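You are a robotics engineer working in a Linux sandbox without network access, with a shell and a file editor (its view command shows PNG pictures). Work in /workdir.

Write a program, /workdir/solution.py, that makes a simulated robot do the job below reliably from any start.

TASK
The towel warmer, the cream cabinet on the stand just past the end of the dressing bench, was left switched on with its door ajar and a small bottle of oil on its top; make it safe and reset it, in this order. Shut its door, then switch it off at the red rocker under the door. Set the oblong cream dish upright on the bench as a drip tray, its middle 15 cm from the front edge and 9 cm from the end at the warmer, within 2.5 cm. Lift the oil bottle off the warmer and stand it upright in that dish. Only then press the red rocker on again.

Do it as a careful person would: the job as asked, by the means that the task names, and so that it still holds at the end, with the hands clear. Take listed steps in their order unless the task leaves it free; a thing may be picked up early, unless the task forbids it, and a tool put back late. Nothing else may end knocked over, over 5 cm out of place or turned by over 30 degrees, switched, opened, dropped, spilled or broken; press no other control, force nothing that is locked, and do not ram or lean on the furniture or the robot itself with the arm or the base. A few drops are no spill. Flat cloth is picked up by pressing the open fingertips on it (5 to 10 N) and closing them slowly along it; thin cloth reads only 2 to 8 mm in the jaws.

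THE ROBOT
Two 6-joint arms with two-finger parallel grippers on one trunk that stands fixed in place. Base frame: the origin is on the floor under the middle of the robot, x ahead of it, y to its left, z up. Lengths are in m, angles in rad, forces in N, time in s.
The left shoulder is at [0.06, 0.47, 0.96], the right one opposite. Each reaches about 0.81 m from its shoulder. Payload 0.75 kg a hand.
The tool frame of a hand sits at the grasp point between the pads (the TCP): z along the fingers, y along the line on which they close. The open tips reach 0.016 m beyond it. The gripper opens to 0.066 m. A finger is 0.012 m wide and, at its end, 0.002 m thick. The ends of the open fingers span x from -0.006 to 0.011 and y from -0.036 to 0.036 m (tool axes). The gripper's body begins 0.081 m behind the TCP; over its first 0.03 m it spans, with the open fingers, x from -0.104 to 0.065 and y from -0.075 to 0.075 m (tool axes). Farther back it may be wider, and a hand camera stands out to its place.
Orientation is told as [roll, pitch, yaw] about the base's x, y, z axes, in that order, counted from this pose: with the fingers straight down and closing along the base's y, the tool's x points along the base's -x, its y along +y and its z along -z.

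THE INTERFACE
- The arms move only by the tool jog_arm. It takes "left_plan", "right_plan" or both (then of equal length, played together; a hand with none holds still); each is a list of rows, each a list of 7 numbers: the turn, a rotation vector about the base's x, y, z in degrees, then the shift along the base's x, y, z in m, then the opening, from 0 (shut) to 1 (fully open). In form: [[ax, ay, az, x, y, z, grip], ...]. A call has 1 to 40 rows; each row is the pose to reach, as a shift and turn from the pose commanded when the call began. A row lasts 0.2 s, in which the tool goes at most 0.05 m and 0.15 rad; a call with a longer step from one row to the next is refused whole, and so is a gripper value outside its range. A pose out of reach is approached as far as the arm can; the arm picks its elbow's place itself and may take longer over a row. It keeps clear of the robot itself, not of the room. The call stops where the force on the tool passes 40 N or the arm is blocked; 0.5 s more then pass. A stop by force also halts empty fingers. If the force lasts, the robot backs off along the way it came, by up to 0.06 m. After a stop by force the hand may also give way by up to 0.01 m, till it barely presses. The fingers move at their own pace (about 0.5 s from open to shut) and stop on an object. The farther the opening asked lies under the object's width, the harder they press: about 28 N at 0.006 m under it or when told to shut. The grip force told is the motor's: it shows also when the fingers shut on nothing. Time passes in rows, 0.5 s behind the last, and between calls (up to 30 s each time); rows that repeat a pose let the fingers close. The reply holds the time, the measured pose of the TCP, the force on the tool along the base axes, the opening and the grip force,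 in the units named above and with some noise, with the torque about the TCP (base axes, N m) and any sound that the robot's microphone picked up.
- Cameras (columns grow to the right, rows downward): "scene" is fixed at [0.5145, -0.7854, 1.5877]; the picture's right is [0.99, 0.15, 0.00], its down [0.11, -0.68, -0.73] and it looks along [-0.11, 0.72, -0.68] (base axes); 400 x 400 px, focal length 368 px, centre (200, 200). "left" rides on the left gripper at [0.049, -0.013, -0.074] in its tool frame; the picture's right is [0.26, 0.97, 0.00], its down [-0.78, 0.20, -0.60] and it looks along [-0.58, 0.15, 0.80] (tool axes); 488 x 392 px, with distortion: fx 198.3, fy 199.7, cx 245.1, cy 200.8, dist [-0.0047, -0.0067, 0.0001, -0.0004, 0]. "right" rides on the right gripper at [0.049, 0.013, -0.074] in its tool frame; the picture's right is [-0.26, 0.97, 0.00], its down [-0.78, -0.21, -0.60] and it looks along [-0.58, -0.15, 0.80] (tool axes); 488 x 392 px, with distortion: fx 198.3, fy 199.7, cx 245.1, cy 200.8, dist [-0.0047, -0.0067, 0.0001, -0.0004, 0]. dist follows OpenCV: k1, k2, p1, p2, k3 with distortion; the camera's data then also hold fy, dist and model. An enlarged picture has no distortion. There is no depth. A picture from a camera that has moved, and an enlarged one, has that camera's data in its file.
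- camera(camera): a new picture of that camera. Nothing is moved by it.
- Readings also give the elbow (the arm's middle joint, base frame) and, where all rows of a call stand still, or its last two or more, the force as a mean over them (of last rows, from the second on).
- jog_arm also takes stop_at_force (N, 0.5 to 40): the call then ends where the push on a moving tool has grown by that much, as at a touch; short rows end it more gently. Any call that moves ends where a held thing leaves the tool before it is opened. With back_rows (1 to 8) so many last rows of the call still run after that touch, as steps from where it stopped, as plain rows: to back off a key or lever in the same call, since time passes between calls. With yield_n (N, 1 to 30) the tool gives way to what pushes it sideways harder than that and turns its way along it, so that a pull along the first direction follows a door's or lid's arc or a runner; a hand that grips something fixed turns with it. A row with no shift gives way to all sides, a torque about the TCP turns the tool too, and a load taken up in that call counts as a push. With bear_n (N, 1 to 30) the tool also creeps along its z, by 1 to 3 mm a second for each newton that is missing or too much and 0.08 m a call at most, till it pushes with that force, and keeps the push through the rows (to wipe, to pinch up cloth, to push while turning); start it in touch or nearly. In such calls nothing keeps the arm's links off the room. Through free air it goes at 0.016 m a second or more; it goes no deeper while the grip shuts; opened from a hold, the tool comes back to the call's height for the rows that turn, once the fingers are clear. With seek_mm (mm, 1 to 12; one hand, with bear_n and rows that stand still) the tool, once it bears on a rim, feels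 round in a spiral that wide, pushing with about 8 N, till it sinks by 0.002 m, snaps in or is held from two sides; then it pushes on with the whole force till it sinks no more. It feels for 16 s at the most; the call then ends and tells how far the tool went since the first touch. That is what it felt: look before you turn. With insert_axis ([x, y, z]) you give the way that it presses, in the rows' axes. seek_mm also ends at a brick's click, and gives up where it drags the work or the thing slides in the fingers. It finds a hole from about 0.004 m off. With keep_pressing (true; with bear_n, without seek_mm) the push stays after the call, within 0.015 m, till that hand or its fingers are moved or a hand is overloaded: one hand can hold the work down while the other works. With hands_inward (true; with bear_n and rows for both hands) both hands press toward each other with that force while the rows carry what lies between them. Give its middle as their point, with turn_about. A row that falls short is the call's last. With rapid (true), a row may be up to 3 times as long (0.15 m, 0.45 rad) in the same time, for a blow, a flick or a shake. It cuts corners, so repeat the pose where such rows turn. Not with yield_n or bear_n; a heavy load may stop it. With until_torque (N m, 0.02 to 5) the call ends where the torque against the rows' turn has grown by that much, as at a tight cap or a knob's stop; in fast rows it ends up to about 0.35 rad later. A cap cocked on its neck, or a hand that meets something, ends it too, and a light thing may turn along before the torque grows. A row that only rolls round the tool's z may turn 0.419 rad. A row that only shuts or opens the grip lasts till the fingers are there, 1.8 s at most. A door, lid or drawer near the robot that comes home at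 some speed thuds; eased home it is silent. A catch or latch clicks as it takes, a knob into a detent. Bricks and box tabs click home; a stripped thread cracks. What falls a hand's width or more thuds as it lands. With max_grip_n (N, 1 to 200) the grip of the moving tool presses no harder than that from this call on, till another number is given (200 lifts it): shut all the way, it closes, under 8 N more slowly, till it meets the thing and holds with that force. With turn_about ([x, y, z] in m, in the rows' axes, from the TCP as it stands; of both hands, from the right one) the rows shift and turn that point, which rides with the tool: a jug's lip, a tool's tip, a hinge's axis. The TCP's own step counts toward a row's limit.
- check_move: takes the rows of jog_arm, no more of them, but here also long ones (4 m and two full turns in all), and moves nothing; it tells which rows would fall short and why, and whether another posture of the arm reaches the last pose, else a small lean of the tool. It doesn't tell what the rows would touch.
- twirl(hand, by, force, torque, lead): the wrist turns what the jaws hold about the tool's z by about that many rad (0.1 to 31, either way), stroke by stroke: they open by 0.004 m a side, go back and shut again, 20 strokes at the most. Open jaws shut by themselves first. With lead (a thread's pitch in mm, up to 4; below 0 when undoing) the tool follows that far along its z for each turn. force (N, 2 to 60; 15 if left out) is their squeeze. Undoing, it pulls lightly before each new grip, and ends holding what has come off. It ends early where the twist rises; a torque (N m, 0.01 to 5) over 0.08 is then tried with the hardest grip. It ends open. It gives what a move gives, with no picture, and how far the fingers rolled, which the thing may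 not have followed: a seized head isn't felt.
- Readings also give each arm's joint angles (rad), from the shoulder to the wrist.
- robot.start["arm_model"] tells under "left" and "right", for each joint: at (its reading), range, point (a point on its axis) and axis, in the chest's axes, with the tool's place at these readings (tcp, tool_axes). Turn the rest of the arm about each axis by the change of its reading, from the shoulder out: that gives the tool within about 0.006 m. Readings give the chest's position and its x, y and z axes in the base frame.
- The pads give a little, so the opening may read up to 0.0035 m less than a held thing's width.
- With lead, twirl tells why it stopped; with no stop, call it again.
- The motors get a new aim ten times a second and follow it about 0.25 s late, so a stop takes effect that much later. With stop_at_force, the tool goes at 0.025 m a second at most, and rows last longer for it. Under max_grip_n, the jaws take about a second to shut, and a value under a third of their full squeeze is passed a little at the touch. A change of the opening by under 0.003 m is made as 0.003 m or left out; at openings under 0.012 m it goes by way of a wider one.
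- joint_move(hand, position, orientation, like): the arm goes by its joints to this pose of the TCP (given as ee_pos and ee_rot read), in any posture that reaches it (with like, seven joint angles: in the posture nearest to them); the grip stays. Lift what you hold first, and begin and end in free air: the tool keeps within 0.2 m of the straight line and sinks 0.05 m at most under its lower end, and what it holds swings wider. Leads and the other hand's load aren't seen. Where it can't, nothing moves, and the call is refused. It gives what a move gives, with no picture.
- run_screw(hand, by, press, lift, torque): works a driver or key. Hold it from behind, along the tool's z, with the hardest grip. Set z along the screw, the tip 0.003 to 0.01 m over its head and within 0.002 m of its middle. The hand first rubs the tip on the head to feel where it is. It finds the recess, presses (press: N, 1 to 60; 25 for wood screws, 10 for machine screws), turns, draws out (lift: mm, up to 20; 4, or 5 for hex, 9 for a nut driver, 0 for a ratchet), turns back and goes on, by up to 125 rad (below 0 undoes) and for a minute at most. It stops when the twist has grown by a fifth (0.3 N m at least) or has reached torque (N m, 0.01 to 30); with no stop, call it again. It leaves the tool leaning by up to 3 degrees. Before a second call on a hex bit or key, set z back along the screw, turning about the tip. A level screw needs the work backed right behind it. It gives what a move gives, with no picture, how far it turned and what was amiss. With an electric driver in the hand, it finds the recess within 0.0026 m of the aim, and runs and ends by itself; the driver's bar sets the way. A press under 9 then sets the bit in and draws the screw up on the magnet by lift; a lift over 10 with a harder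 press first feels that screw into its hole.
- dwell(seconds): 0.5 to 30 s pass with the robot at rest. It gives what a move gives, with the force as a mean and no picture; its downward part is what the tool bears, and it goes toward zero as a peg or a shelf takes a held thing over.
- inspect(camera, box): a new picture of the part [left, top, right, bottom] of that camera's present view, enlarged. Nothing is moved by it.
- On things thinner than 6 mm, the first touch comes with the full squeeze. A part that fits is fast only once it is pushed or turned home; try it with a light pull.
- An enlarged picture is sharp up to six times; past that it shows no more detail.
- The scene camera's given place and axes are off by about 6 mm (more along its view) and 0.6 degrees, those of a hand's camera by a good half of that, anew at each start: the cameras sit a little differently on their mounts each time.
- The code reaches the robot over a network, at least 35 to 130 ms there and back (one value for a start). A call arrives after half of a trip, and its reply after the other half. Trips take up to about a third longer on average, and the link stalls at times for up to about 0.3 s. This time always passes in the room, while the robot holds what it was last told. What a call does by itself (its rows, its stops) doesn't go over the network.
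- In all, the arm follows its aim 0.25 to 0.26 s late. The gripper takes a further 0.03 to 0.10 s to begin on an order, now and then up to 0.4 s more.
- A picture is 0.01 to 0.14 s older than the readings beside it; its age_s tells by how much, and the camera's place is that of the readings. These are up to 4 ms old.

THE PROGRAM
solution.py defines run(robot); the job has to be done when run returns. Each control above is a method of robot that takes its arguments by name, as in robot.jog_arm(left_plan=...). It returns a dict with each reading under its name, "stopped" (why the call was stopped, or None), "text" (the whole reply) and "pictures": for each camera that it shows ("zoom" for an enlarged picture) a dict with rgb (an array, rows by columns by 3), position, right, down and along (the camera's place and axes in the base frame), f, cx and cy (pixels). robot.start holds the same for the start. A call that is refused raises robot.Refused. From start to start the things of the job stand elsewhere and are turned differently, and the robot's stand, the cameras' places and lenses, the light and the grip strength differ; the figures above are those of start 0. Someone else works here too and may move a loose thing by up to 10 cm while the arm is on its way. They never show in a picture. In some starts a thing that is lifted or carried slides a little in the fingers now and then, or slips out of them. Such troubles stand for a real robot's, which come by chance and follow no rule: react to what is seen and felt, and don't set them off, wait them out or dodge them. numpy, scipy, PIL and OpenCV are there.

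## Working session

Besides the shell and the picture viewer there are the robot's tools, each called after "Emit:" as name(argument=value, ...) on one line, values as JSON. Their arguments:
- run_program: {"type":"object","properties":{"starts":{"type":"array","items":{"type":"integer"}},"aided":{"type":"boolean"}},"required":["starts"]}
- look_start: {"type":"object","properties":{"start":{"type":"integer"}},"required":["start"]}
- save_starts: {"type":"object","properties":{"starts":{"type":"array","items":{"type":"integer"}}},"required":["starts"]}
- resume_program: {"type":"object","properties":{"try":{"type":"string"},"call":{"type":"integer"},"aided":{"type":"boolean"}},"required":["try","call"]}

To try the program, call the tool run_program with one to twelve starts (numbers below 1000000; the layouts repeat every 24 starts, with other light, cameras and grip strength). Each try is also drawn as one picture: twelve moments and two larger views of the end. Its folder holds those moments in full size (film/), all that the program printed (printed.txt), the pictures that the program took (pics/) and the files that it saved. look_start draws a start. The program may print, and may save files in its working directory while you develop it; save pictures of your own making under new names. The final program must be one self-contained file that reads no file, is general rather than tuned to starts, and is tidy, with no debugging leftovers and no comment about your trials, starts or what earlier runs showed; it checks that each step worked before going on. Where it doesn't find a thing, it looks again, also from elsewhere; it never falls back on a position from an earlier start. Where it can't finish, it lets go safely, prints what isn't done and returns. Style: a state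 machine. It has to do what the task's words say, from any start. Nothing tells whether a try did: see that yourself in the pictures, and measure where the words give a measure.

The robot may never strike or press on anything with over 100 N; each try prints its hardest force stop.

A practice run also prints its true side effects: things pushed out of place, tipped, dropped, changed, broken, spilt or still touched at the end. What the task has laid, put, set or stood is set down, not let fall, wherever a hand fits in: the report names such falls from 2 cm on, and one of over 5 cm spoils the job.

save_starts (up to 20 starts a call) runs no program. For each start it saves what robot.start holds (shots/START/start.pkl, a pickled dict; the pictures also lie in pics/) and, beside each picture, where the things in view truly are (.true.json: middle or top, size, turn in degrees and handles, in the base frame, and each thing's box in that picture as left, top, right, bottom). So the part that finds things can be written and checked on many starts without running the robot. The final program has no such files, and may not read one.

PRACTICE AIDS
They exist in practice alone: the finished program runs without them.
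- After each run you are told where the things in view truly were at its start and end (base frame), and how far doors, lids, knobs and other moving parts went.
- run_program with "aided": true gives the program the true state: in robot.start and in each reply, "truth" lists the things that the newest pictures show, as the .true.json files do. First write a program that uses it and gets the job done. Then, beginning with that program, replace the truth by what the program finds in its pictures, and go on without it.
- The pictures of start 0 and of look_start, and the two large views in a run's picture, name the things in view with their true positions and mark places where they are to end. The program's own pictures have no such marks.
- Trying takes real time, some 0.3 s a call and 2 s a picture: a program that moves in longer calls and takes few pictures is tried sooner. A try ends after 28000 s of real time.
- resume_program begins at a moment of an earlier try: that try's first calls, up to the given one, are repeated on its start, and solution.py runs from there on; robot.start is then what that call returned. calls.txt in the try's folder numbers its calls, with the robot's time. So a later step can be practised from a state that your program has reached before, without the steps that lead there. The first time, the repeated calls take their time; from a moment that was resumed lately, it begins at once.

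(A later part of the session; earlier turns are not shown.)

```bash
cd /workdir && sed -n 140,620p solution.py
```

```text
        self.usable, self.parts = np.empty(0, bool), np.empty(0, str)

    def add(self, part, points, tangents, outward, tone=ANY, usable=True):
        """Adds points, their tangents turned so that in the picture the outside lies to their right."""
        count = len(points)
        tangents = tangents * np.sign((cross(points - self.view.pos, tangents) * outward).sum(1, keepdims=True))
        self.points = np.concatenate([self.points, points])
        self.tangents = np.concatenate([self.tangents, tangents])
        self.tones = np.concatenate([self.tones, np.broadcast_to(tone, (count, 3))])
        self.usable = np.concatenate([self.usable, np.broadcast_to(usable, count)])
        self.parts = np.concatenate([self.parts, np.full(count, part)])
        return self


def contrast(change, tones):
    """How strongly changes of tone agree with the expected ones."""
    return np.where(tones.any(-1), np.maximum((change * tones).sum(-1), 0.0), np.linalg.norm(change, axis=-1))


def find_edges(view, pixels, normals, tones, reach):
    """Offset along each normal to the best edge within reach, and that edge's contrast."""
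    steps = np.arange(-np.ceil(reach) - 1, np.ceil(reach) + 1.1, 0.5)
    sides = np.stack([normals[:, 1], -normals[:, 0]], -1)
    grid = (pixels[:, None, None] + steps[None, :, None, None] * normals[:, None, None]
            + np.array([-2.0, 0.0, 2.0])[None, None, :, None] * sides[:, None, None])
    profile = view.sample(grid, view.tones).mean(2)
    strength, steps = contrast(profile[:, 2:] - profile[:, :-2], tones[:, None]), steps[1:-1]
    inner = strength[:, 1:-1]
    peak = (inner >= strength[:, :-2]) & (inner > strength[:, 2:])
    merit = peak * np.sqrt(inner) * np.exp(-0.5 * (steps[1:-1] / reach) ** 2)
    best, rows = merit.argmax(1) + 1, np.arange(len(pixels))
    before, top, after = (strength[rows, best + k] for k in (-1, 0, 1))
    offset = steps[best] + 0.25 * np.clip((before - after) / (before - 2 * top + after - 1e-9), -1, 1)
    return offset, top * (merit.max(1) > 0)


class Fit:
    """Moves a wire model onto a picture's edges.

    model(values) gives a Wire; spread is how far the values may lie from prior, reaches are the
    shrinking search distances in pixels, and faint is the least contrast that counts as an edge.
    Places burnt out by glare count as out of view.
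    """

    def __init__(self, model, start, spread, reaches, faint, prior=None):
        values, spread = np.array(start, float), np.array(spread, float)
        prior = values.copy() if prior is None else np.array(prior, float)
        for reach in reaches:
            wire = model(values)
            pixels, normals = wire.view.normals(wire.points, wire.tangents)
            offset, strength = find_edges(wire.view, pixels, normals, wire.tones, reach)
            burnt = (strength < faint) & (wire.view.sample(pixels, wire.view.rgb).min(-1) > 245)
            self.seen = wire.usable & wire.view.shows(pixels) & ~burnt
            trust = self.seen * np.clip(strength / faint - 0.5, 0.0, 1.0)
            moved = [model(values + nudge) for nudge in np.diag(spread * 1e-3)]
            slopes = 1e3 * np.array([((w.view.project(w.points) - pixels) * normals).sum(1) for w in moved]).T
            step, miss = np.zeros(len(values)), offset
            for width in np.maximum(np.array([1.0, 0.5, 0.3, 0.2, 0.2]) * reach, 0.6):
                weighted = slopes.T * (0.25 * trust / (1 + (miss / width) ** 2) ** 2)
                step = np.linalg.solve(weighted @ slopes + np.eye(len(values)),
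                                       weighted @ offset + (prior - values) / spread)
                miss = offset - slopes @ step
            values = values + step * spread
        self.values, self.wire = values, wire
        self.hits = (trust > 0.5) & (np.abs(miss) < 1.5)

    def support(self, *parts):
        """The share of the parts' points in view that found an edge; little in view counts against it."""
        chosen = np.isin(self.wire.parts, parts) if parts else np.ones(len(self.hits), bool)
        return self.hits[chosen].sum() / max(self.seen[chosen].sum(), 0.5 * self.wire.usable[chosen].sum(), 1)


def search(model, middle, span, step, angles, full, keep=4):
    """The poses (x, y, angle) on a grid at which model(pose) lies best on edges, none close to another.

    An edge counts fully from the contrast full on.
    """
    wire = model((*middle, angles[0]))
    view = wire.view
    gap = np.clip(0.7 * step * view.scale(wire.points.mean(0)), 1.5, 8.0)
    tones = cv2.GaussianBlur(view.tones, (0, 0), 0.5 * gap)
    block = step * (np.mgrid[:8, :8].reshape(2, -1).T - 3.5)
    shifts = np.pad(block, ((0, 0), (0, 1)))[:, None]
    counts = 1 + (2 * np.broadcast_to(span, 2) / (8 * step)).astype(int)
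    poses, scores = [], []
    for cell, angle in itertools.product(np.ndindex(*counts), angles):
        centre = middle + 8 * step * (cell - (counts - 1) / 2)
        wire = model((*centre, angle))
        if not wire.usable.any():
            continue
        pixels, normals = view.normals(wire.points[wire.usable] + shifts, wire.tangents[wire.usable])
        across, along = (view.sample(pixels + gap * way, tones) - view.sample(pixels - gap * way, tones)
                         for way in (normals, normals[..., ::-1] * [1, -1]))
        expected = wire.tones[wire.usable]
        edge = contrast(across, expected) - contrast(along, expected) - contrast(-along, expected) * expected.any(-1)
        shown = view.shows(pixels)
        scores.append((np.clip(edge / full, -0.5, 1.0) * shown).sum(1) / (shown.sum(1) + 0.3 * shown.shape[1]))
        poses.append(np.pad(centre + block, ((0, 0), (0, 1)), constant_values=angle))
    poses, scores, best = np.concatenate(poses), np.concatenate(scores), []
    for _ in range(keep):
        best.append(poses[scores.argmax()])
        scores[np.linalg.norm(poses[:, :2] - best[-1][:2], axis=1) < 2.5 * step] = -np.inf
    return best


class Box:
    """A box with rounded edges between two corners, in the level frame pose."""

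    def __init__(self, low, high, radius, pose=(0.0, 0.0, 0.0)):
        self.low, self.high, self.radius, self.pose = np.array(low), np.array(high), radius, pose

    def hides(self, eye, points):
        eye = unplace(self.pose, eye)
        way = unplace(self.pose, points) - eye + 1e-12
        ends = np.array([(self.low - eye) / way, (self.high - eye) / way])
        enter, leave = ends.min(0).max(1), ends.max(0).min(1)
        return (enter < leave) & (enter < 1) & (leave > 0)

    def draw(self, wire, part, edges, count, blockers=(), tone=ANY):
        """Adds edges, each named by its two faces as in '-x+z'; with a tone only outlines are usable."""
        eye = unplace(self.pose, wire.view.pos)
        for faces in edges.split():
            first, second = ((1 if faces[k] == "+" else -1) * np.eye(3)["xyz".index(faces[k + 1])] for k in (0, 2))
            outward, tangent = first + second, cross(first, second)
            share = (outward + 1) / 2 + np.outer(np.linspace(-0.45, 0.45, count), np.abs(tangent))
            corner = self.low + share * (self.high - self.low)
            facing = [np.dot(eye - corner[0], normal) > 0 for normal in (first, second)]
            grazing = unit(cross(tangent, eye - corner[0]))
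            bulge = unit(outward) if all(facing) else grazing * np.sign(grazing @ outward)
            points = place(self.pose, corner + self.radius * (bulge - outward))
            usable = np.full(count, any(facing) and not (all(facing) and tone.any()))
            for other in blockers:
                usable &= ~other.hides(wire.view.pos, points)
            wire.add(part, points, spin(self.pose[2]) @ tangent, spin(self.pose[2]) @ outward, tone, usable)
        return wire


# ------------------------------------------------------------------ the furniture

WARMER_TOP, BENCH_TOP, STAND_TOP = 1.14, 0.85, 0.8
TRUNK = Box((-0.2373, -0.5985, 0.7762), (0.1783, 0.5985, 0.8384), 0.0)
CAMERA_DOUBT = [0.005, 0.005, 0.008, 0.0105, 0.0105, 0.0105]
FAINT = 0.012
NEAR_CORNER = np.array([-0.11, -0.58, BENCH_TOP])  # about where the bench's corner lies in the warmer's frame


def cabinet(warmer):
    """The warmer's frame has its origin under the door's hinge and its x into the cabinet."""
    return Box((0.03, -0.4094, 0.858), (0.307, 0.0, WARMER_TOP), 0.004, warmer)


def door_leaf(pose):
    return Box((0.002, -0.4146, 0.868), (0.031, 0.003, 1.138), 0.003, pose)


def draw_trunk(wire):
    return TRUNK.draw(wire, "trunk", "+x+z +x-z -x+z +y+z -y+z", 45, tone=DARK)


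def draw_cabinet(wire, warmer, blockers=()):
    plinth = Box((0.021, -0.416, 0.817), (0.3, 0.0, 0.856), 0.003, warmer)
    cabinet(warmer).draw(wire, "cabinet", "-x+z +x+z +y+z -y+z -x-y +x-y", 20, blockers)
    return plinth.draw(wire, "cabinet", "-y-z", 15, blockers)


def draw_door(wire, pose, warmer):
    return door_leaf(pose).draw(wire, "door", "-x+z +x+z -x-y +x-y +x-z -x-z", 20, [cabinet(warmer)])


def draw_bench(wire, corner, blockers):
    """The bench's frame has its origin under the corner of its front edge and its end at the warmer."""
    top = Box((0.0, -0.4, BENCH_TOP - 0.04), (0.3, 0.0, BENCH_TOP), 0.002, corner)
    return top.draw(top.draw(wire, "front", "-x+z", 30, blockers), "end", "+y+z", 30, blockers)


def door_angle(view, warmer):
    """How far the door stands open, to a degree."""
    yaws = warmer[2] - np.radians(np.arange(0, 110, 1.0))
    pose, = search(lambda pose: draw_door(Wire(view), pose, warmer), warmer[:2], 0, 0.004, yaws, 0.04, 1)
    return warmer[2] - pose[2]


def find_cabinet(view):
    """The warmer's likeliest pose within the robot's reach, with a bench beside it."""
    def alone(pose):
        return draw_cabinet(Wire(view), pose)

    def with_bench(pose):
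        return draw_bench(alone(pose), (*place(pose, NEAR_CORNER)[:2], pose[2]), [cabinet(pose)])

    poses = search(with_bench, np.array([0.55, 0.55]), (0.18, 0.23), 0.012, np.radians(np.arange(-24, 25, 6)), 0.04)
    fits = [Fit(alone, pose, [0.02, 0.02, 0.05], (10, 6, 4), FAINT) for pose in poses]
    return max(fits, key=lambda fit: fit.hits.sum()).values


def find_corner(view, warmer):
    """Going outward, the bench ends where its plain top first turns darker; stronger edges may lie beyond."""
    corner, steps = NEAR_CORNER, np.arange(-0.045, 0.045, 0.001)
    for outward, along in ((-EX, -0.3 * EY), (EY, 0.2 * EX)):
        grid = place(warmer, corner + np.linspace(0.15, 1, 40)[:, None, None] * along + steps[:, None] * outward)
        hidden = cabinet(warmer).hides(view.pos, grid[:, 0])
        level = view.sample(view.project(grid[~hidden | hidden.all()]), view.tones)[..., 0]
        drop = np.median(level[:, :-6] - level[:, 6:], 0)
        corner = corner + steps[3 + np.argmax(drop >= min(drop.max(), 0.12))] * outward
    return place(warmer, corner)[:2]


class Room:
    """The warmer, its door and the bench as the fixed camera shows them, and that camera's error.

    Seams and shadows run beside the cabinet's edges, so the fit begins at several places round
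    its likeliest pose, and round any hints from other pictures.
    """

    def __init__(self, view, *hints):
        def split(values):
            return values[:6], values[6:9], values[9], values[10:] + [0, 0, values[8]]

        def model(values):
            nudge, warmer, door, corner = split(values)
            leaf = warmer - [0, 0, door]
            wire = draw_cabinet(draw_trunk(Wire(view.nudged(nudge))), warmer, [door_leaf(leaf)])
            return draw_bench(draw_door(wire, leaf, warmer), corner, [cabinet(warmer), door_leaf(leaf)])

        def fit_from(warmer):
            start = np.array([*rough, *warmer, door_angle(level, warmer), *find_corner(level, warmer), 0.0])
            return Fit(model, start, CAMERA_DOUBT + [0.05] * 6 + [0.002], (10, 7, 5, 4, 3, 3), FAINT,
                       start * ([0] * 6 + [1] * 6 + [0]))

        def merit(fit):
            _, warmer, _, corner = split(fit.values)
            return fit.support() - 3 * apart(corner, place(warmer, NEAR_CORNER))

        rough = Fit(lambda nudge: draw_trunk(Wire(view.nudged(nudge))), np.zeros(6), CAMERA_DOUBT,
                    (24, 16, 10, 6, 4, 3), FAINT).values
        level = view.nudged(rough)
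        starts = itertools.product((find_cabinet(level), *hints), 0.015 * np.array([0 * EX, EX, -EX, EY, -EY]))
        self.fit = max((fit_from(guess + shift) for guess, shift in starts), key=merit)
        self.nudge, self.warmer, self.door, self.corner = split(self.fit.values)

    def shows(self, *parts):
        return min(self.fit.support(part) for part in parts) > 0.45


# ------------------------------------------------------------------ the dish, the bottle and the rocker

DISH_HALF, DISH_HEIGHT, DISH_FLOOR, RIB_TOP = np.array([0.0625, 0.045, 0.0]), 0.024, 0.008, 0.0095
CAP_MIDDLE, ROCKER_HALF = 0.074, np.array([0.0066, 0.0104])


class Seen:
    """A thing found in a picture: the middle of its foot, its axes, and how well its edges showed."""

    def __init__(self, fit, pos, axes, *parts):
        self.fit, self.pos, self.axes, self.support = fit, pos, axes, fit.support(*parts)
        self.yaw = np.arctan2(axes[1, 0], axes[0, 0])
        self.tilt = np.arccos(np.clip(axes[2, 2], -1, 1))


def reaches_for(view, point, metres, narrow):
    """Search distances in pixels; a narrow search leaves out the widest, which a shadow can mislead."""
    return np.clip(view.scale(np.asarray(point)) * np.array(metres[-3:] if narrow else metres), 2.5, 24)


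def dish_outline():
    """Points round the dish's rim, and their outward normals."""
    angle = np.r_[np.zeros(3), np.linspace(0.2, 1.37, 4), np.full(5, np.pi / 2)]
    share = np.ones((12, 3))
    share[:3, 1], share[7:, 0] = [0.17, 0.5, 0.83], [0.9, 0.7, 0.5, 0.3, 0.1]
    normals = np.c_[np.cos(angle), np.sin(angle), 0 * angle]
    points = share * (DISH_HALF - [0.0256, 0.0256, 0]) + 0.0256 * normals + (DISH_HEIGHT - 0.0005) * UP
    mirrors = np.array([[[x, y, 1]] for x in (-1, 1) for y in (-1, 1)])
    return (points * mirrors).reshape(-1, 3), (normals * mirrors).reshape(-1, 3)


def dish_ribs():
    """Points round the four ribs on the dish's floor, and their outward normals."""
    outline = [(0.0026 * side, y, side, 0) for side in (-1, 1) for y in (-0.015, -0.005, 0.005, 0.015)]
    outline += [(0.0, 0.0211 * side, 0, side) for side in (-1, 1)]
    ribs = np.array([(0.0209 * (k - 1.5) + x, y, DISH_FLOOR, nx, ny, 0) for k in range(4) for x, y, nx, ny in outline])
    return ribs[:, :3], ribs[:, 3:]


DISH_RIM, DISH_RIBS = dish_outline(), dish_ribs()


def dish_wire(view, pos, axes, rough=False):
    wire = Wire(view)

    def add(part, points, normals, tone, usable=True):
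        wire.add(part, points @ axes.T + pos, cross(UP, normals) @ axes.T, normals @ axes.T, tone, usable)

    (rim, outward), (ribs, aside) = DISH_RIM, DISH_RIBS
    add("rim", rim, outward, CREAM if rough else unit(CREAM - DARK))
    if not rough:
        add("rim", rim - 0.0027 * outward, outward, DARK)
        eye = (view.pos - pos) @ axes
        at_rim = ribs + (eye - ribs) * (DISH_HEIGHT - DISH_FLOOR) / max(eye[2] - DISH_FLOOR, 1e-3)
        add("ribs", ribs, aside, -DARK, (np.abs(at_rim[:, :2]) < DISH_HALF[:2] - 0.005).all(1))
    return wire


def fit_dish(view, pos, axes, spread, narrow=False):
    reaches = reaches_for(view, pos, (0.008, 0.006, 0.004, 0.003, 0.002, 0.002), narrow)
    fit = Fit(lambda v: dish_wire(view, v[:3], turn(v[3:]) @ axes), [*pos, 0, 0, 0], spread, reaches, 0.01)
    return Seen(fit, fit.values[:3], turn(fit.values[3:]) @ axes)


def find_dish(view, middle, span):
    """The dish standing on the bench within span of middle, or None; the camera's height may be a little off."""
    def rough(pose):
        return dish_wire(view, np.array([*pose[:2], level]), spin(pose[2]), True)

    for level in BENCH_TOP + np.array([0.0, -0.008, 0.008]):
        fits = [fit_dish(view, np.array([x, y, level]), spin(yaw), [0.01, 0.01, 0.004, 0.01, 0.01, 0.1])
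                for pose in search(rough, middle[:2], span, 0.008, np.radians(np.arange(-90, 90, 15)), 0.03, 6)
                for x, y, yaw in search(rough, pose[:2], 0, 0.002, pose[2] + np.radians([-8, -4, 0, 4, 8]), 0.03, 2)]
        fits = [seen for seen in fits
                if seen.support > 0.6 and seen.fit.support("ribs") > 0.4 and is_smooth(view, seen)]
        if fits:
            return max(fits, key=lambda seen: seen.support)
    return None


def is_smooth(view, dish):
    """Whether the dish's wall is plain, unlike wicker or towelling."""
    rim, outward = DISH_RIM
    wall = view.project((rim - 0.011 * outward) @ dish.axes.T + dish.pos)
    steps = [view.sample(wall + shift, view.tones) - view.sample(wall - shift, view.tones) for shift in np.eye(2)]
    return np.median(np.hypot(*steps)[:, 0]) < 0.04


def bottle_wire(view, foot, axis):
    """The bottle's outline, and the edges of its label, which does not go all the way round."""
    wire, sight = Wire(view), view.pos - foot
    height = sight @ axis
    far = max(np.linalg.norm(sight - height * axis), 1e-6)
    near = (sight - height * axis) / far
    side = cross(axis, near)
    # Stretches of the profile from one (level, radius, slope) to another.
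    for low, high, count, tone in (((0.008, 0.0162, 0.0), (0.04, 0.0162, 0.0), 8, ANY),
                                   ((0.0435, 0.016, -0.1), (0.045, 0.0156, -0.36), 3, GLASS),
                                   ((0.047, 0.0147, -0.53), (0.055, 0.0104, -0.53), 4, GLASS),
                                   ((0.069, 0.0114, 0.0), (0.08, 0.0114, 0.0), 5, DARK)):
        level, radius, slope = np.linspace(low, high, count).T[..., None]
        cos = (radius + (height - level) * slope) / far
        for hand in (-1, 1):
            out = np.clip(cos, -0.99, 0.99) * near + hand * np.sqrt(np.maximum(1 - cos ** 2, 0.02)) * side
            past_cap = radius * out + (far * near - radius * out) * (0.07 - level) / np.maximum(height - level, 0.03)
            clear = (np.linalg.norm(past_cap, axis=1) > 0.0135) | (tone is not GLASS)
            wire.add("outline", foot + level * axis + radius * out, unit(axis + slope * out), out, tone,
                     clear & (np.abs(cos[:, 0]) < 0.95))
    for part, level, radius, way, facing, span, tone in (
            ("outline", 0.083, 0.0105, 1, np.sign(0.083 - height), 0.8, DARK),
            ("foot", 0.001, 0.015, -1, 1, 0.9, GLASS),
            ("label", 0.006, 0.0162, -1, 1, 1.1, -0.3 * AMBER),
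            ("label", 0.0413, 0.0162, 1, 1, 1.1, -0.3 * AMBER - 0.1 * DARK)):
        angle = np.linspace(-span, span, int(12 * span))[:, None]
        out = facing * np.cos(angle) * near + np.sin(angle) * side
        wire.add(part, foot + level * axis + radius * out, cross(axis, out), way * axis, tone)
    return wire


def fit_bottle(view, foot, axes, spread, narrow=False):
    """Fits the place of the bottle's cap and its lean about that."""
    def pose(values):
        leaning = axes @ turn([values[3], values[4], 0.0])
        return values[:3] - CAP_MIDDLE * leaning[:, 2], leaning

    def model(values):
        foot, leaning = pose(values)
        return bottle_wire(view, foot, leaning[:, 2])

    reaches = reaches_for(view, foot, (0.008, 0.005, 0.003, 0.002, 0.002), narrow)
    fit = Fit(model, [*(foot + CAP_MIDDLE * axes[:, 2]), 0, 0], spread, reaches, 0.02)
    return Seen(fit, *pose(fit.values), "outline")


def cap_of(bottle):
    return bottle.pos + CAP_MIDDLE * bottle.axes[:, 2]


def find_bottle(view, foot, span):
    """The bottle standing, if aslant, at the height of foot within span of it, or None."""
    def upright(pose):
        return bottle_wire(view, np.array([*pose[:2], foot[2]]), UP)

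    found = []
    for pose in search(upright, foot[:2], span, 0.004, [0.0], 0.25, 8):
        seen = fit_bottle(view, np.array([*pose[:2], foot[2]]), np.eye(3), [0.015, 0.015, 0.006, 0.05, 0.05])
        if has_dark_cap(view, seen) and all(np.linalg.norm(cap_of(other) - cap_of(seen)) > 0.004 for other in found):
            found += [fit_bottle(view, cap_of(seen) - CAP_MIDDLE * axes[:, 2], axes, [0.008, 0.008, 0.005, 0.05, 0.05])
                      for axes in turn(np.outer(0.09 * np.arange(-3, 4), EY))]
    found = [seen for seen in found
             if seen.support > 0.8 and has_dark_cap(view, seen) and (np.abs(seen.pos - foot)[:2] < span).all()]
    return max(found, key=lambda seen: seen.fit.hits.sum() - 20 * seen.tilt, default=None)


def has_dark_cap(view, bottle):
    """Whether the cap is dark and the near side of the shoulder under it amber."""
    axis, angle = bottle.axes[:, 2], np.linspace(-1.2, 1.2, 7)[:, None]
    side = unit(cross(axis, view.pos - bottle.pos))
    ring = np.cos(angle) * cross(side, axis) + np.sin(angle) * side
    cap, shoulder = (np.median(view.sample(view.project(bottle.pos + points), view.tones), 0)
                     for points in (np.outer(np.linspace(0.071, 0.079, 5), axis),
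                                    np.vstack([0.0455 * axis + 0.0155 * ring, 0.049 * axis + 0.014 * ring])))
    return cap[0] < np.percentile(view.tones[..., 0], 85) - 0.45 and (cap - shoulder) @ [0, 0.6, -0.8] > 0.13


def pattern(view, foot, size):
    """A picture's light and dark patches of about that size in metres, on a bottle standing at foot."""
    blur, grey = size * view.scale(foot + 0.045 * UP), view.tones[..., 0]
    return np.tanh(10 * (cv2.GaussianBlur(grey, (0, 0), blur) - cv2.GaussianBlur(grey, (0, 0), 2.5 * blur)))


def match_bottle(before, view, foot, axes, pivot):
    """The held bottle near foot and axes, found by its likeness to an earlier sighting; or None.

    Its outline hardly changes as it swings about the pivot between the pads; its label does.
    Ever closer guesses are drawn round the best ones so far.
    """
    earlier, rng = before.fit.wire.view, np.random.default_rng(0)
    level, angle = np.mgrid[0.007:0.0835:0.001, 0:2 * np.pi:0.06].reshape(2, -1, 1)
    out = np.cos(angle) * EX + np.sin(angle) * EY
    skin = np.interp(level, [0.0435, 0.055, 0.06, 0.066, 0.068], [0.0162, 0.0104, 0.009, 0.009, 0.0114]) * out
    skin = skin + level * UP
    pixels = earlier.project(before.pos + skin @ before.axes.T)
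    facing = (out * unit((earlier.pos - before.pos) @ before.axes - skin)).sum(1) > 0.1
    shown = np.flatnonzero(facing & earlier.shows(pixels))

    cap, across = foot + CAP_MIDDLE * axes[:, 2], unit(cross(pivot, axes[:, 2]))
    frame = np.array([across, cross(axes[:, 2], across), axes[:, 2]])
    spread = np.array([0.003, 0.002, 0.009, 0.04, 0.1, 0.06])
    change, cloud, count = np.zeros(6), np.diag(spread ** 2), 1500
    for size in np.repeat([0.0015, 0.001, 0.0006, 0.0004], 2):
        guesses = np.vstack([np.zeros(6), change, rng.multivariate_normal(change, cloud, count)])
        some = rng.permutation(shown)[:700]
        turned = (skin[some] - CAP_MIDDLE * UP) @ np.swapaxes(turn(guesses[:, 3:] @ frame) @ axes, 1, 2)
        spots = view.project(cap + guesses[:, None, :3] @ frame + turned)
        now = view.sample(spots, pattern(view, foot, size)) * view.shows(spots)
        then = earlier.sample(pixels[some], pattern(earlier, before.pos, size))
        likeness = now @ then / np.sqrt((now ** 2).sum(1) * (then @ then) + 1e-9)
        best = np.argsort(0.003 * ((guesses / spread) ** 2).sum(1) - likeness)[:40]
        change, cloud, count = (guesses[best[0]] + guesses[best].mean(0)) / 2, 1.3 * np.cov(guesses[best].T), 500
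    if likeness[best[0]] < 0.27:
        return None
    cap, axes = cap + change[:3] @ frame, turn(change[3:] @ frame) @ axes
    return fit_bottle(view, cap - CAP_MIDDLE * axes[:, 2], axes, [0.0025] * 3 + [0.03] * 2, narrow=True)


def find_rocker(view, guess, inward):
    """Where the red rocker shows on the warmer's front near guess, or None."""
    scale, red = view.scale(guess), view.tones @ np.float32([0.0, -1.0, 0.3])
    _, _, stats, middles = cv2.connectedComponentsWithStats((red - np.median(red) > 0.5).astype(np.uint8))
    found = [(area, view.on_plane(middle, guess, inward))
             for area, middle in zip(stats[1:, cv2.CC_STAT_AREA], middles[1:])
             if 0.4 < area / (4 * ROCKER_HALF.prod() * scale ** 2) < 2.5]
    found = [(area, point) for area, point in found if np.linalg.norm(point - guess) < 0.06]
    return max(found, key=lambda blob: blob[0])[1] if found else None


def fit_rocker(view, face, yaw):
    """The middle of the rocker's face in an enlarged picture, its distance told by its height; or None."""
    def model(middle):
        (side, up), z = ROCKER_HALF, middle[2]
        key = Box((0.0, -side, z - up), (0.0047, side, z + up), 0.0, (*middle[:2], yaw))
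        return key.draw(Wire(view), "rocker", "-x-y +x-y -x+y +x+y -x+z +x+z -x-z +x-z", 12, tone=RED)

    fit = Fit(model, face, [0.02] * 3, (40, 28, 18, 10, 6, 4, 3), 0.05)
    return fit.values if fit.support() > 0.45 else None


def lamp_lit(view, lamp):
    """Whether the lamp beside the rocker glows, by its red halo; None where it is out of sight."""
    around = view.project(lamp) + view.scale(lamp) * 0.0005 * (np.mgrid[:25, :25].reshape(2, -1).T - 12)
    if view.shows(around).mean() < 0.85:
        return None
    tints = view.sample(around, view.tones)[:, 1:]
    return bool(np.linalg.norm(tints - np.median(tints, 0), axis=1).max() > 0.11)
```

```bash
cd /workdir && sed -n 620,1060p solution.py
```

```text
# ------------------------------------------------------------------ the arms

TOOL_DOWN = np.diag([-1.0, 1.0, -1.0])
TUCKED = np.array([0.24, 0.0, 0.2])
FIRM = 25.0  # newtons as read, of which about half is the joints' friction


def attitude(yaw, tilt, bank=0.0):
    """Tool axes with the fingers pointing along yaw and tilt below level, banked about that heading."""
    return spin(yaw) @ turn(bank * EX) @ turn((np.pi / 2 + tilt) * EY)


def in_sight(distance):
    """The point in tool axes that the hand camera sees best at this distance, clear of the fingers."""
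    return np.array([0.049 - 0.17 * distance, 0.0, 0.985 * distance - 0.074])


def finger_wire(view):
    """The outline of the two open fingers, in tool axes."""
    wire = Wire(view)
    outer, near, far = np.array([[0.0078, 0.0359, 0.0158], [0.0078, 0.0329, 0.0158], [-0.0016, 0.0329, 0.0158]])
    edges = ((outer + [0.0048, 0.0087, -0.022], outer, EY, 12), (near, far, UP, 8),
             (far, far + [-0.0105, 0.0028, -0.03], -EY, 12))
    for mirror, (begin, end, outward, count) in itertools.product(([1, -1, 1], [1, 1, 1]), edges):
        points = begin + np.linspace(1 / 7, 6 / 7, count)[:, None] * (end - begin)
        wire.add("finger", points * mirror, unit(end - begin) * mirror, outward * mirror, DARK)
    return wire


def hide_fingers(view, width):
    """Leaves the fingers, that far apart, out of a picture whose camera is given in tool axes."""
    sections = ((0.016, -0.002, 0.008, 0.003), (-0.025, -0.016, 0.017, 0.02), (-0.04, -0.021, 0.02, 0.04),
                (-0.065, -0.03, 0.02, 0.045))
    for side, pair in itertools.product((-1, 1), zip(sections, sections[1:])):
        view.hide([(x, side * (width / 2 + y), z) for z, *xs, thick in pair for x in xs for y in (0, thick)])
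    return view


def straight_lines(view):
    """The rays to both ends of each long straight edge in a picture, and its weight."""
    grey = view.tones[..., 0]
    grey = np.clip(255 + 400 * (grey - np.percentile(grey, 98)), 0, 255).astype(np.uint8)
    found = cv2.createLineSegmentDetector().detect(grey)[0]
    ends = np.empty((0, 2, 2)) if found is None else found.reshape(-1, 2, 2)
    length = np.linalg.norm(ends[:, 0] - ends[:, 1], axis=1)
    keep = length > 14
    if keep.any():
        keep &= view.shows(ends.mean(1))
    return view.rays(ends[keep]), np.minimum(length[keep], 80) / 40


class Arm:
    """One arm, moved by true poses of its tool.

    The joints' readings are off by fixed amounts, which are found from the room's level and
    upright edges in the hand camera. The commands lead the joints by their friction and sag.
    Joints are counted as waist, lean of the upper arm, bend of the elbow, roll, pitch, twist.
    """

    DOUBT = np.array([0.015, 0.008, 0.008, 0.045, 0.015, 0.04])
    SLACK = np.array([[0.003, 0.009, 0.005, 0.006, 0.001, 0.005], [-0.003, -0.011, -0.013, -0.006, -0.009, -0.005]])
    SAG = np.array([[0, -0.031, 0, 0, 0, 0], [0, -0.082, 0, 0, 0, 0]])

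    def __init__(self, robot, side, rest):
        self.robot, self.side, self.rest = robot, side, rest
        model, chest = robot.start["arm_model"][side], np.array(robot.start["chest position"])
        chain = np.array([model["point"][k] for k in (1, 3, 5)] + [model["tcp"]]) + chest
        self.shoulder, self.links = chain[0], np.linalg.norm(np.diff(chain, axis=0), axis=1)
        mirror = np.sign(model["axis"][0][2])
        crank = np.arctan2(*(chain[1] - chain[0])[[0, 2]]) - model["at"][1]
        self.signs, self.zero = np.array([mirror, 1, 1, mirror, 1, mirror]), np.array([0, crank, -crank, 0, 0, 0])
        self.offsets, self.slack, self.falling = np.zeros(6), self.SLACK.copy(), np.zeros(6, int)
        self.opening, self.aim, self.lines, self.room = 1.0, None, [], np.eye(3)
        self._note(robot.start)
        self.hand = spin(-self.bearing(self.pose[0])) @ self.pose[1]
        view = self._on_tool(robot.start["pictures"][side])
        fit = Fit(lambda change: finger_wire(view.nudged(change)), np.zeros(6), [0.004] * 2 + [0.006] * 4,
                  (30, 20, 12, 8, 4, 3), 0.04)
        self.nudge = fit.values * (fit.support() > 0.6)
        self.mount = hide_fingers(view.nudged(self.nudge), self.width)
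        self.lines.append((self.joints, *straight_lines(self.mount)))

    # ---- kinematics

    def forward(self, joints):
        """TCP and tool axes at these joints; several sets of joints may be stacked."""
        joints = np.asarray(joints, float)[..., None]
        upper = turn(joints[..., 0, :] * UP) @ turn(joints[..., 1, :] * EY)
        fore = upper @ turn(joints[..., 2, :] * EY)
        tool = fore @ turn(joints[..., 3, :] * UP) @ turn(joints[..., 4, :] * EY) @ turn(joints[..., 5, :] * UP)
        return self.shoulder + sum(size * axes[..., 2] for size, axes in zip(self.links, (upper, fore, tool))), tool

    def inverse(self, pos, axes):
        wrist = pos - self.links[2] * axes[:, 2] - self.shoulder
        upper, fore, far = self.links[0], self.links[1], np.linalg.norm(wrist)
        out = np.hypot(*wrist[:2])
        waist = np.arctan2(wrist[1], wrist[0])
        lean = np.arctan2(out, wrist[2]) - np.arccos(min((far ** 2 + upper ** 2 - fore ** 2) / (2 * far * upper), 1.0))
        slope = np.arctan2(out - upper * np.sin(lean), wrist[2] - upper * np.cos(lean))
        hand = (spin(waist) @ turn(slope * EY)).T @ axes
        roll = np.arctan(hand[1, 2] / hand[0, 2]) if np.hypot(hand[0, 2], hand[1, 2]) > 1e-6 else 0.0
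        hand = spin(-roll) @ hand
        return np.array([waist, lean, slope - lean, roll, np.arctan2(hand[0, 2], hand[2, 2]),
                         np.arctan2(hand[1, 0], hand[1, 1])])

    def stretch(self, pos, axes):
        """The share of its length that the arm needs for a pose."""
        return np.linalg.norm(pos - self.links[2] * axes[:, 2] - self.shoulder) / self.links[:2].sum()

    def steepest(self, poses, most, least):
        """The steepest tilt between these degrees that keeps the elbow well bent in all of poses(tilt).

        In a nearly straight arm the joints' friction reads as a force large enough to stop it.
        Gives None where even the flattest tilt is out of reach.
        """
        for tilt in np.radians(np.arange(most, least - 1, -1)):
            stretch = max(self.stretch(*pose) for pose in poses(tilt))
            if stretch < 0.91:
                break
        return tilt if stretch < 0.98 else None

    def bearing(self, pos):
        return np.arctan2(pos[1] - self.shoulder[1], pos[0] - self.shoulder[0])

    def facing(self, pos, tilt, twist=0.0):
        """Tool axes that point straight out from the shoulder at pos, tilt below level."""
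        return attitude(self.bearing(pos), tilt) @ spin(twist)

    def bringing(self, point, target, tilt, twist=0.0):
        """The pose facing out that brings a point in tool axes to target."""
        pos = target
        for _ in range(6):
            pos = target - self.facing(pos, tilt, twist) @ point
        return pos, self.facing(pos, tilt, twist)

    @property
    def pose(self):
        return self.forward(self.joints + self.offsets)

    # ---- seeing

    def _on_tool(self, picture):
        view = View(picture)
        pos, axes = self.forward(self.joints)
        return view.posed((view.pos - pos) @ axes, axes.T @ view.axes)

    def _in_room(self, view):
        pos, axes = self.pose
        return view.posed(pos + axes @ view.pos, axes @ view.axes)

    def look(self, learn=False):
        """A picture from the hand camera at its true pose; with learn, it also refines the joints' offsets."""
        picture = self.robot.camera(camera=self.side)["pictures"][self.side]
        view = hide_fingers(self._on_tool(picture).nudged(self.nudge), self.width)
        if learn:
            self.lines.append((self.joints, *straight_lines(view)))
            self.calibrate()
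        return self._in_room(view)

    def zoom(self, point, radius):
        """An enlarged picture of what lies within radius of a point."""
        view = self._in_room(self.mount)
        middle, half = view.project(point), radius * view.scale(point)
        box = np.clip([middle - half, middle + half], 0, view.rgb.shape[1::-1]).astype(int)
        picture = self.robot.inspect(camera=self.side, box=box.ravel().tolist())["pictures"]["zoom"]
        return self._in_room(hide_fingers(self._on_tool(picture).nudged(self.nudge), self.width))

    def _slants(self, offsets):
        """By what angle each line seen so far misses each of the room's three directions."""
        slants = []
        for joints, rays, _ in self.lines:
            axes = self.room.T @ self.forward(joints + offsets)[1]
            normal, middle = (unit(v) @ np.swapaxes(axes, -1, -2) for v in (cross(rays[:, 0], rays[:, 1]), rays.sum(1)))
            slants.append(normal / np.sqrt(1.02 - middle ** 2))
        return np.concatenate(slants, -2)

    def calibrate(self):
        weights = np.concatenate([weight for _, _, weight in self.lines])
        trials = np.vstack([self.offsets, np.random.default_rng(0).normal(size=(1500, 6)) * 1.3 * self.DOUBT])
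        agreement = np.exp(-0.5 * (np.abs(self._slants(trials)).min(-1) / 0.02) ** 2) @ weights
        offsets = trials[(agreement - 0.2 * ((trials / self.DOUBT) ** 2).sum(1)).argmax()]
        for width in (0.03, 0.02, 0.015, 0.01, 0.01):
            slants = self._slants(offsets + np.vstack([np.zeros(6), 1e-3 * np.diag(self.DOUBT)]))
            slants = slants[:, np.arange(len(weights)), np.abs(slants[0]).argmin(1)]
            slopes = 1e3 * (slants[1:] - slants[0])
            weighted = slopes * weights / (1 + (slants[0] / width) ** 2) ** 2 / 0.02 ** 2
            step = np.linalg.solve(weighted @ slopes.T + np.eye(6), weighted @ slants[0] + offsets / self.DOUBT)
            offsets = offsets - step * self.DOUBT
        self.offsets = offsets

    # ---- moving

    def _note(self, reply):
        self.joints = np.delete(reply[self.side + "_joint angles"], 2) * self.signs + self.zero
        self.width, self.force = reply[self.side + "_width"], np.array(reply[self.side + "_wrist_force"])
        self.stopped, self.clicked = reply["stopped"], "click" in reply["text"]
        self.meant = self.joints.copy()
        if self.stopped:
            self.aim = None

    def _lead(self, joints):
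        """The command that brings the joints' readings from where they were last meant to these."""
        moves = np.abs(joints - self.meant) > 0.0008
        self.falling = np.where(moves, joints < self.meant, self.falling)
        self.meant = np.where(moves, joints, self.meant)
        out = self.links[0] * np.sin(joints[1]) + self.links[1] * np.sin(joints[1] + joints[2])
        return self.meant + (self.slack + out * self.SAG)[self.falling, np.arange(6)]

    def _finish(self, reply, learn):
        meant = self.meant
        self._note(reply)
        if learn and not self.stopped:
            self.slack[self.falling, np.arange(6)] += np.clip(meant - self.joints, -0.015, 0.015)
            self.slack = np.clip(self.slack, self.SLACK - 0.025, self.SLACK + 0.025)

    def _swing(self, joints):
        self.aim = self._lead(joints)
        pos, axes = self.forward(self.aim)
        like = np.insert((self.aim - self.zero) * self.signs, 2, 0.0)
        angles = Rotation.from_matrix(axes @ TOOL_DOWN).as_euler("xyz")
        return self.robot.joint_move(hand=self.side, position=pos.tolist(), orientation=angles.tolist(),
                                     like=like.tolist())

    def _check(self):
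        if self.stopped:
            raise Trouble(f"the {self.side} arm was {self.stopped}")

    def _rejoin(self):
        """After a stop the commanded pose is unknown; this sets it to where the arm stands."""
        if self.aim is None:
            self._finish(self._swing(self.joints), False)
            self._check()

    def _line(self, pos, axes, pace):
        """Joint commands along a straight line; the hand's attitude changes evenly as seen from the waist."""
        self._rejoin()
        start, first = self.pose[0], self.hand
        self.hand = spin(-self.bearing(pos)) @ axes
        swing = rotvec(self.hand @ first.T)
        count = 1 + int(max(np.linalg.norm(pos - start) / pace, np.linalg.norm(swing) / 0.08))
        for share in np.arange(1, count + 1) / count:
            point = start + share * (pos - start)
            yield point, self.inverse(point, spin(self.bearing(point)) @ turn(share * swing) @ first) - self.offsets

    def _play(self, aims, learn):
        """Plays joint commands as rows of jog_arm, split where a step would be too long."""
        pos, axes = self.forward(self.aim)
        rows = []
        for aim in aims:
            (here, there), (was, will) = self.forward([self.aim, aim])
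            count = 1 + int(max(np.linalg.norm(there - here) / 0.04, np.linalg.norm(rotvec(will @ was.T)) / 0.12))
            for point, frame in zip(*self.forward(np.linspace(self.aim, aim, count + 1)[1:])):
                rows.append([*np.degrees(rotvec(frame @ axes.T)).tolist(), *(point - pos).tolist(), self.opening])
            self.aim = aim
        self._finish(self.robot.jog_arm(**{self.side + "_plan": rows}), learn)

    def glide(self, pos, axes, pace=0.015, learn=True):
        """Goes in a straight line by pace metres a row."""
        path = [joints for _, joints in self._line(pos, axes, pace)]
        for first in range(0, len(path), 30):
            self._play([self._lead(joints) for joints in path[first:first + 30]], learn)
            self._check()

    def settle(self, pos, axes, pace=0.015, within=0.003):
        """Glides to a pose and makes up for what is left."""
        self.glide(pos, axes, pace)
        if np.linalg.norm(self.pose[0] - pos) > within:
            self.glide(pos, axes, pace)

    def feel(self, pos, axes, pace, give, within=np.inf):
        """Creeps toward a pose till a click, a firm push or till it hangs back by give; tells whether one came.

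        Sticking joints hang back too, so it takes more while the pose is farther off than within.
        """
        way = unit(pos - self.pose[0])
        for point, aim in [(point, self._lead(joints)) for point, joints in self._line(pos, axes, pace)]:
            self._play([aim], False)
            behind, left = (point - self.pose[0]) @ way, (pos - self.pose[0]) @ way
            if self.clicked or self.stopped or behind > give + max(left - within, 0.0) or -self.force @ way > FIRM:
                return True
        return False

    def back_off(self, distance):
        """Draws the hand back along its fingers."""
        pos, axes = self.pose
        self.glide(pos - distance * axes[:, 2], spin(self.bearing(pos)) @ self.hand, 0.01, learn=False)

    def tuck(self, bearing):
        """Draws the hand in and up without turning the waist, then turns to a bearing."""
        def tucked(angle):
            return self.shoulder + spin(angle) @ TUCKED, attitude(angle, np.pi / 2)

        if self.joints[4] < 0 and abs(self.joints[3]) > 0.2:
            # A wrist that is bent upward can pass through straight only with the hand in the arm's plane.
            pos, axes = self.pose
            pos = pos - 0.05 * axes[:, 2]
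            self.glide(pos, self.facing(pos, np.arcsin(-axes[2, 2])))
        pos, axes = tucked(self.bearing(self.pose[0]))
        if np.linalg.norm(self.pose[0] - pos) > 0.02:
            self.glide(pos, axes, 0.03)
        if abs(self.bearing(pos) - bearing) > 0.03:
            self.hand = attitude(0.0, np.pi / 2)
            self._finish(self._swing(self.inverse(*tucked(bearing)) - self.offsets), True)
            self._check()

    def park(self):
        self.tuck(self.rest)

    def reach_out(self, pos, axes):
        """Goes to a pose from anywhere, by way of the tucked posture."""
        self.tuck(self.bearing(pos))
        self.glide(pos, axes, 0.025)

    def grip(self, opening, rows=1):
        """Opens or shuts the fingers evenly over some rows, with the tool at rest."""
        self._rejoin()
        plan = [[0.0] * 6 + [float(share)] for share in np.linspace(self.opening, opening, rows + 1)[1:]]
        self.opening = opening
        self._note(self.robot.jog_arm(**{self.side + "_plan": plan + plan[-1:] * 2}))


# ------------------------------------------------------------------ moving things

class Errand:
    """One arm taking a loose thing to another place.

    A subclass tells how its thing is found (find, fit, in_hand), looked at (viewpoint) and held
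    (grasp, carrying). Places are those of the middle of the thing's foot.
    """

    GAPS = (0.05, 0.024, 0.0)
    LIFT = 0.02
    name = opening = widths = sure = None

    def __init__(self, arm):
        self.arm, self.trail = arm, []
        self.taken = self.first_hold = self.hold = None

    def sight(self, guess, span=0.13):
        """Looks for the thing near guess, from several sides if need be; None if it is not there."""
        for farther, aside in ((0.0, 0.0), (0.05, 0.0), (0.05, 0.06), (0.05, -0.06)):
            self.arm.glide(*self.viewpoint(guess, farther, aside), pace=0.02)
            seen = self.find(self.arm.look(learn=True), guess, span)
            if seen:
                return seen
        return None

    def go_and_see(self, guess, span=0.13):
        self.arm.grip(1.0)
        self.arm.reach_out(*self.viewpoint(guess, 0.0, 0.0))
        return self.sight(guess, span)

    def follow(self, view, seen):
        """The standing thing in a new picture, if it is still about where it was seen."""
        fits = [self.fit(view, seen.pos, axes, 0.01, narrow)
                for axes, narrow in itertools.product((seen.axes, spin(seen.yaw)), (False, True))]
        again = max(fits, key=lambda fit: fit.support)
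        if again.support < self.sure:
            again = self.find(view, seen.pos, 0.025)
        return again if again and np.linalg.norm(again.pos - seen.pos) < 0.02 else None

    def approach(self, seen):
        """Brings the open fingers round the thing, looking anew at each stage; None if it has gone."""
        for gap in self.GAPS:
            for _ in range(4):
                pos, axes = self.grasp(seen)
                if self.arm.stretch(pos, axes) > 0.99:
                    raise Trouble(f"the {self.name} is out of reach")
                self.arm.glide(pos - gap * axes[:, 2], axes, 0.006 + 0.2 * gap)
                seen = self.follow(self.arm.look(), seen)
                if seen is None:
                    return None
                pos, axes = self.grasp(seen)
                miss = np.linalg.norm(pos - gap * axes[:, 2] - self.arm.pose[0])
                if miss < 0.004 + 0.1 * gap:
                    break
            else:
                return None
        return seen

    def pick(self, seen):
        """Takes the thing and lifts it a little."""
        for _ in range(4):
            self.arm.grip(self.opening)
            there = self.approach(seen)
            if there:
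                break
            self.arm.back_off(0.04)
            self.arm.grip(1.0)
            seen = self.sight(seen.pos)
            if seen is None:
                raise Trouble(f"the {self.name} is not where it was")
        else:
            raise Trouble(f"the hand did not get round the {self.name}")
        pos, axes = self.arm.pose
        self.arm.grip(0.0, 7)
        if not self.gripped():
            self.let_go()
            raise Trouble(f"the fingers missed the {self.name}")
        self.taken, self.trail = there, []
        self.first_hold = self.hold = axes.T @ (there.pos - pos), axes.T @ there.axes
        self.carry(there.pos + self.LIFT * UP, 0.005)

    def gripped(self):
        return self.widths[0] < self.arm.width < self.widths[1]

    def check_grip(self):
        if not self.gripped():
            self.hold = None
            raise Trouble(f"the {self.name} has left the fingers")

    def held(self):
        pos, axes = self.arm.pose
        return pos + axes @ self.hold[0], axes @ self.hold[1]

    def measure_hold(self):
        """Finds how the thing sits in the fingers now; it may have swung in them or slid down."""
        (tcp, tool), seen = self.arm.pose, self.in_hand(*self.held())
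        if seen:
            self.hold = tool.T @ (seen.pos - tcp), tool.T @ seen.axes

    def carry(self, foot, pace=0.015):
        """Brings the thing to a place, and raises it again if it has slid down on the way."""
        for _ in range(2):
            self.arm.settle(*self.carrying(foot), pace)
            self.check_grip()
            self.measure_hold()
            if self.held()[0][2] > foot[2] - 0.007:
                break
        self.trail.append(foot)

    def touch_down(self, foot):
        """Lowers the thing by feel from just above its place."""
        self.arm.glide(*self.carrying(foot + 0.016 * UP), 0.005)
        self.measure_hold()
        self.arm.glide(*self.carrying(foot + 0.01 * UP), 0.003)
        if not self.arm.feel(*self.carrying(foot - 0.025 * UP), 0.002, give=0.0045, within=0.029):
            raise Trouble(f"nothing bears the {self.name}")

    def let_go(self):
```

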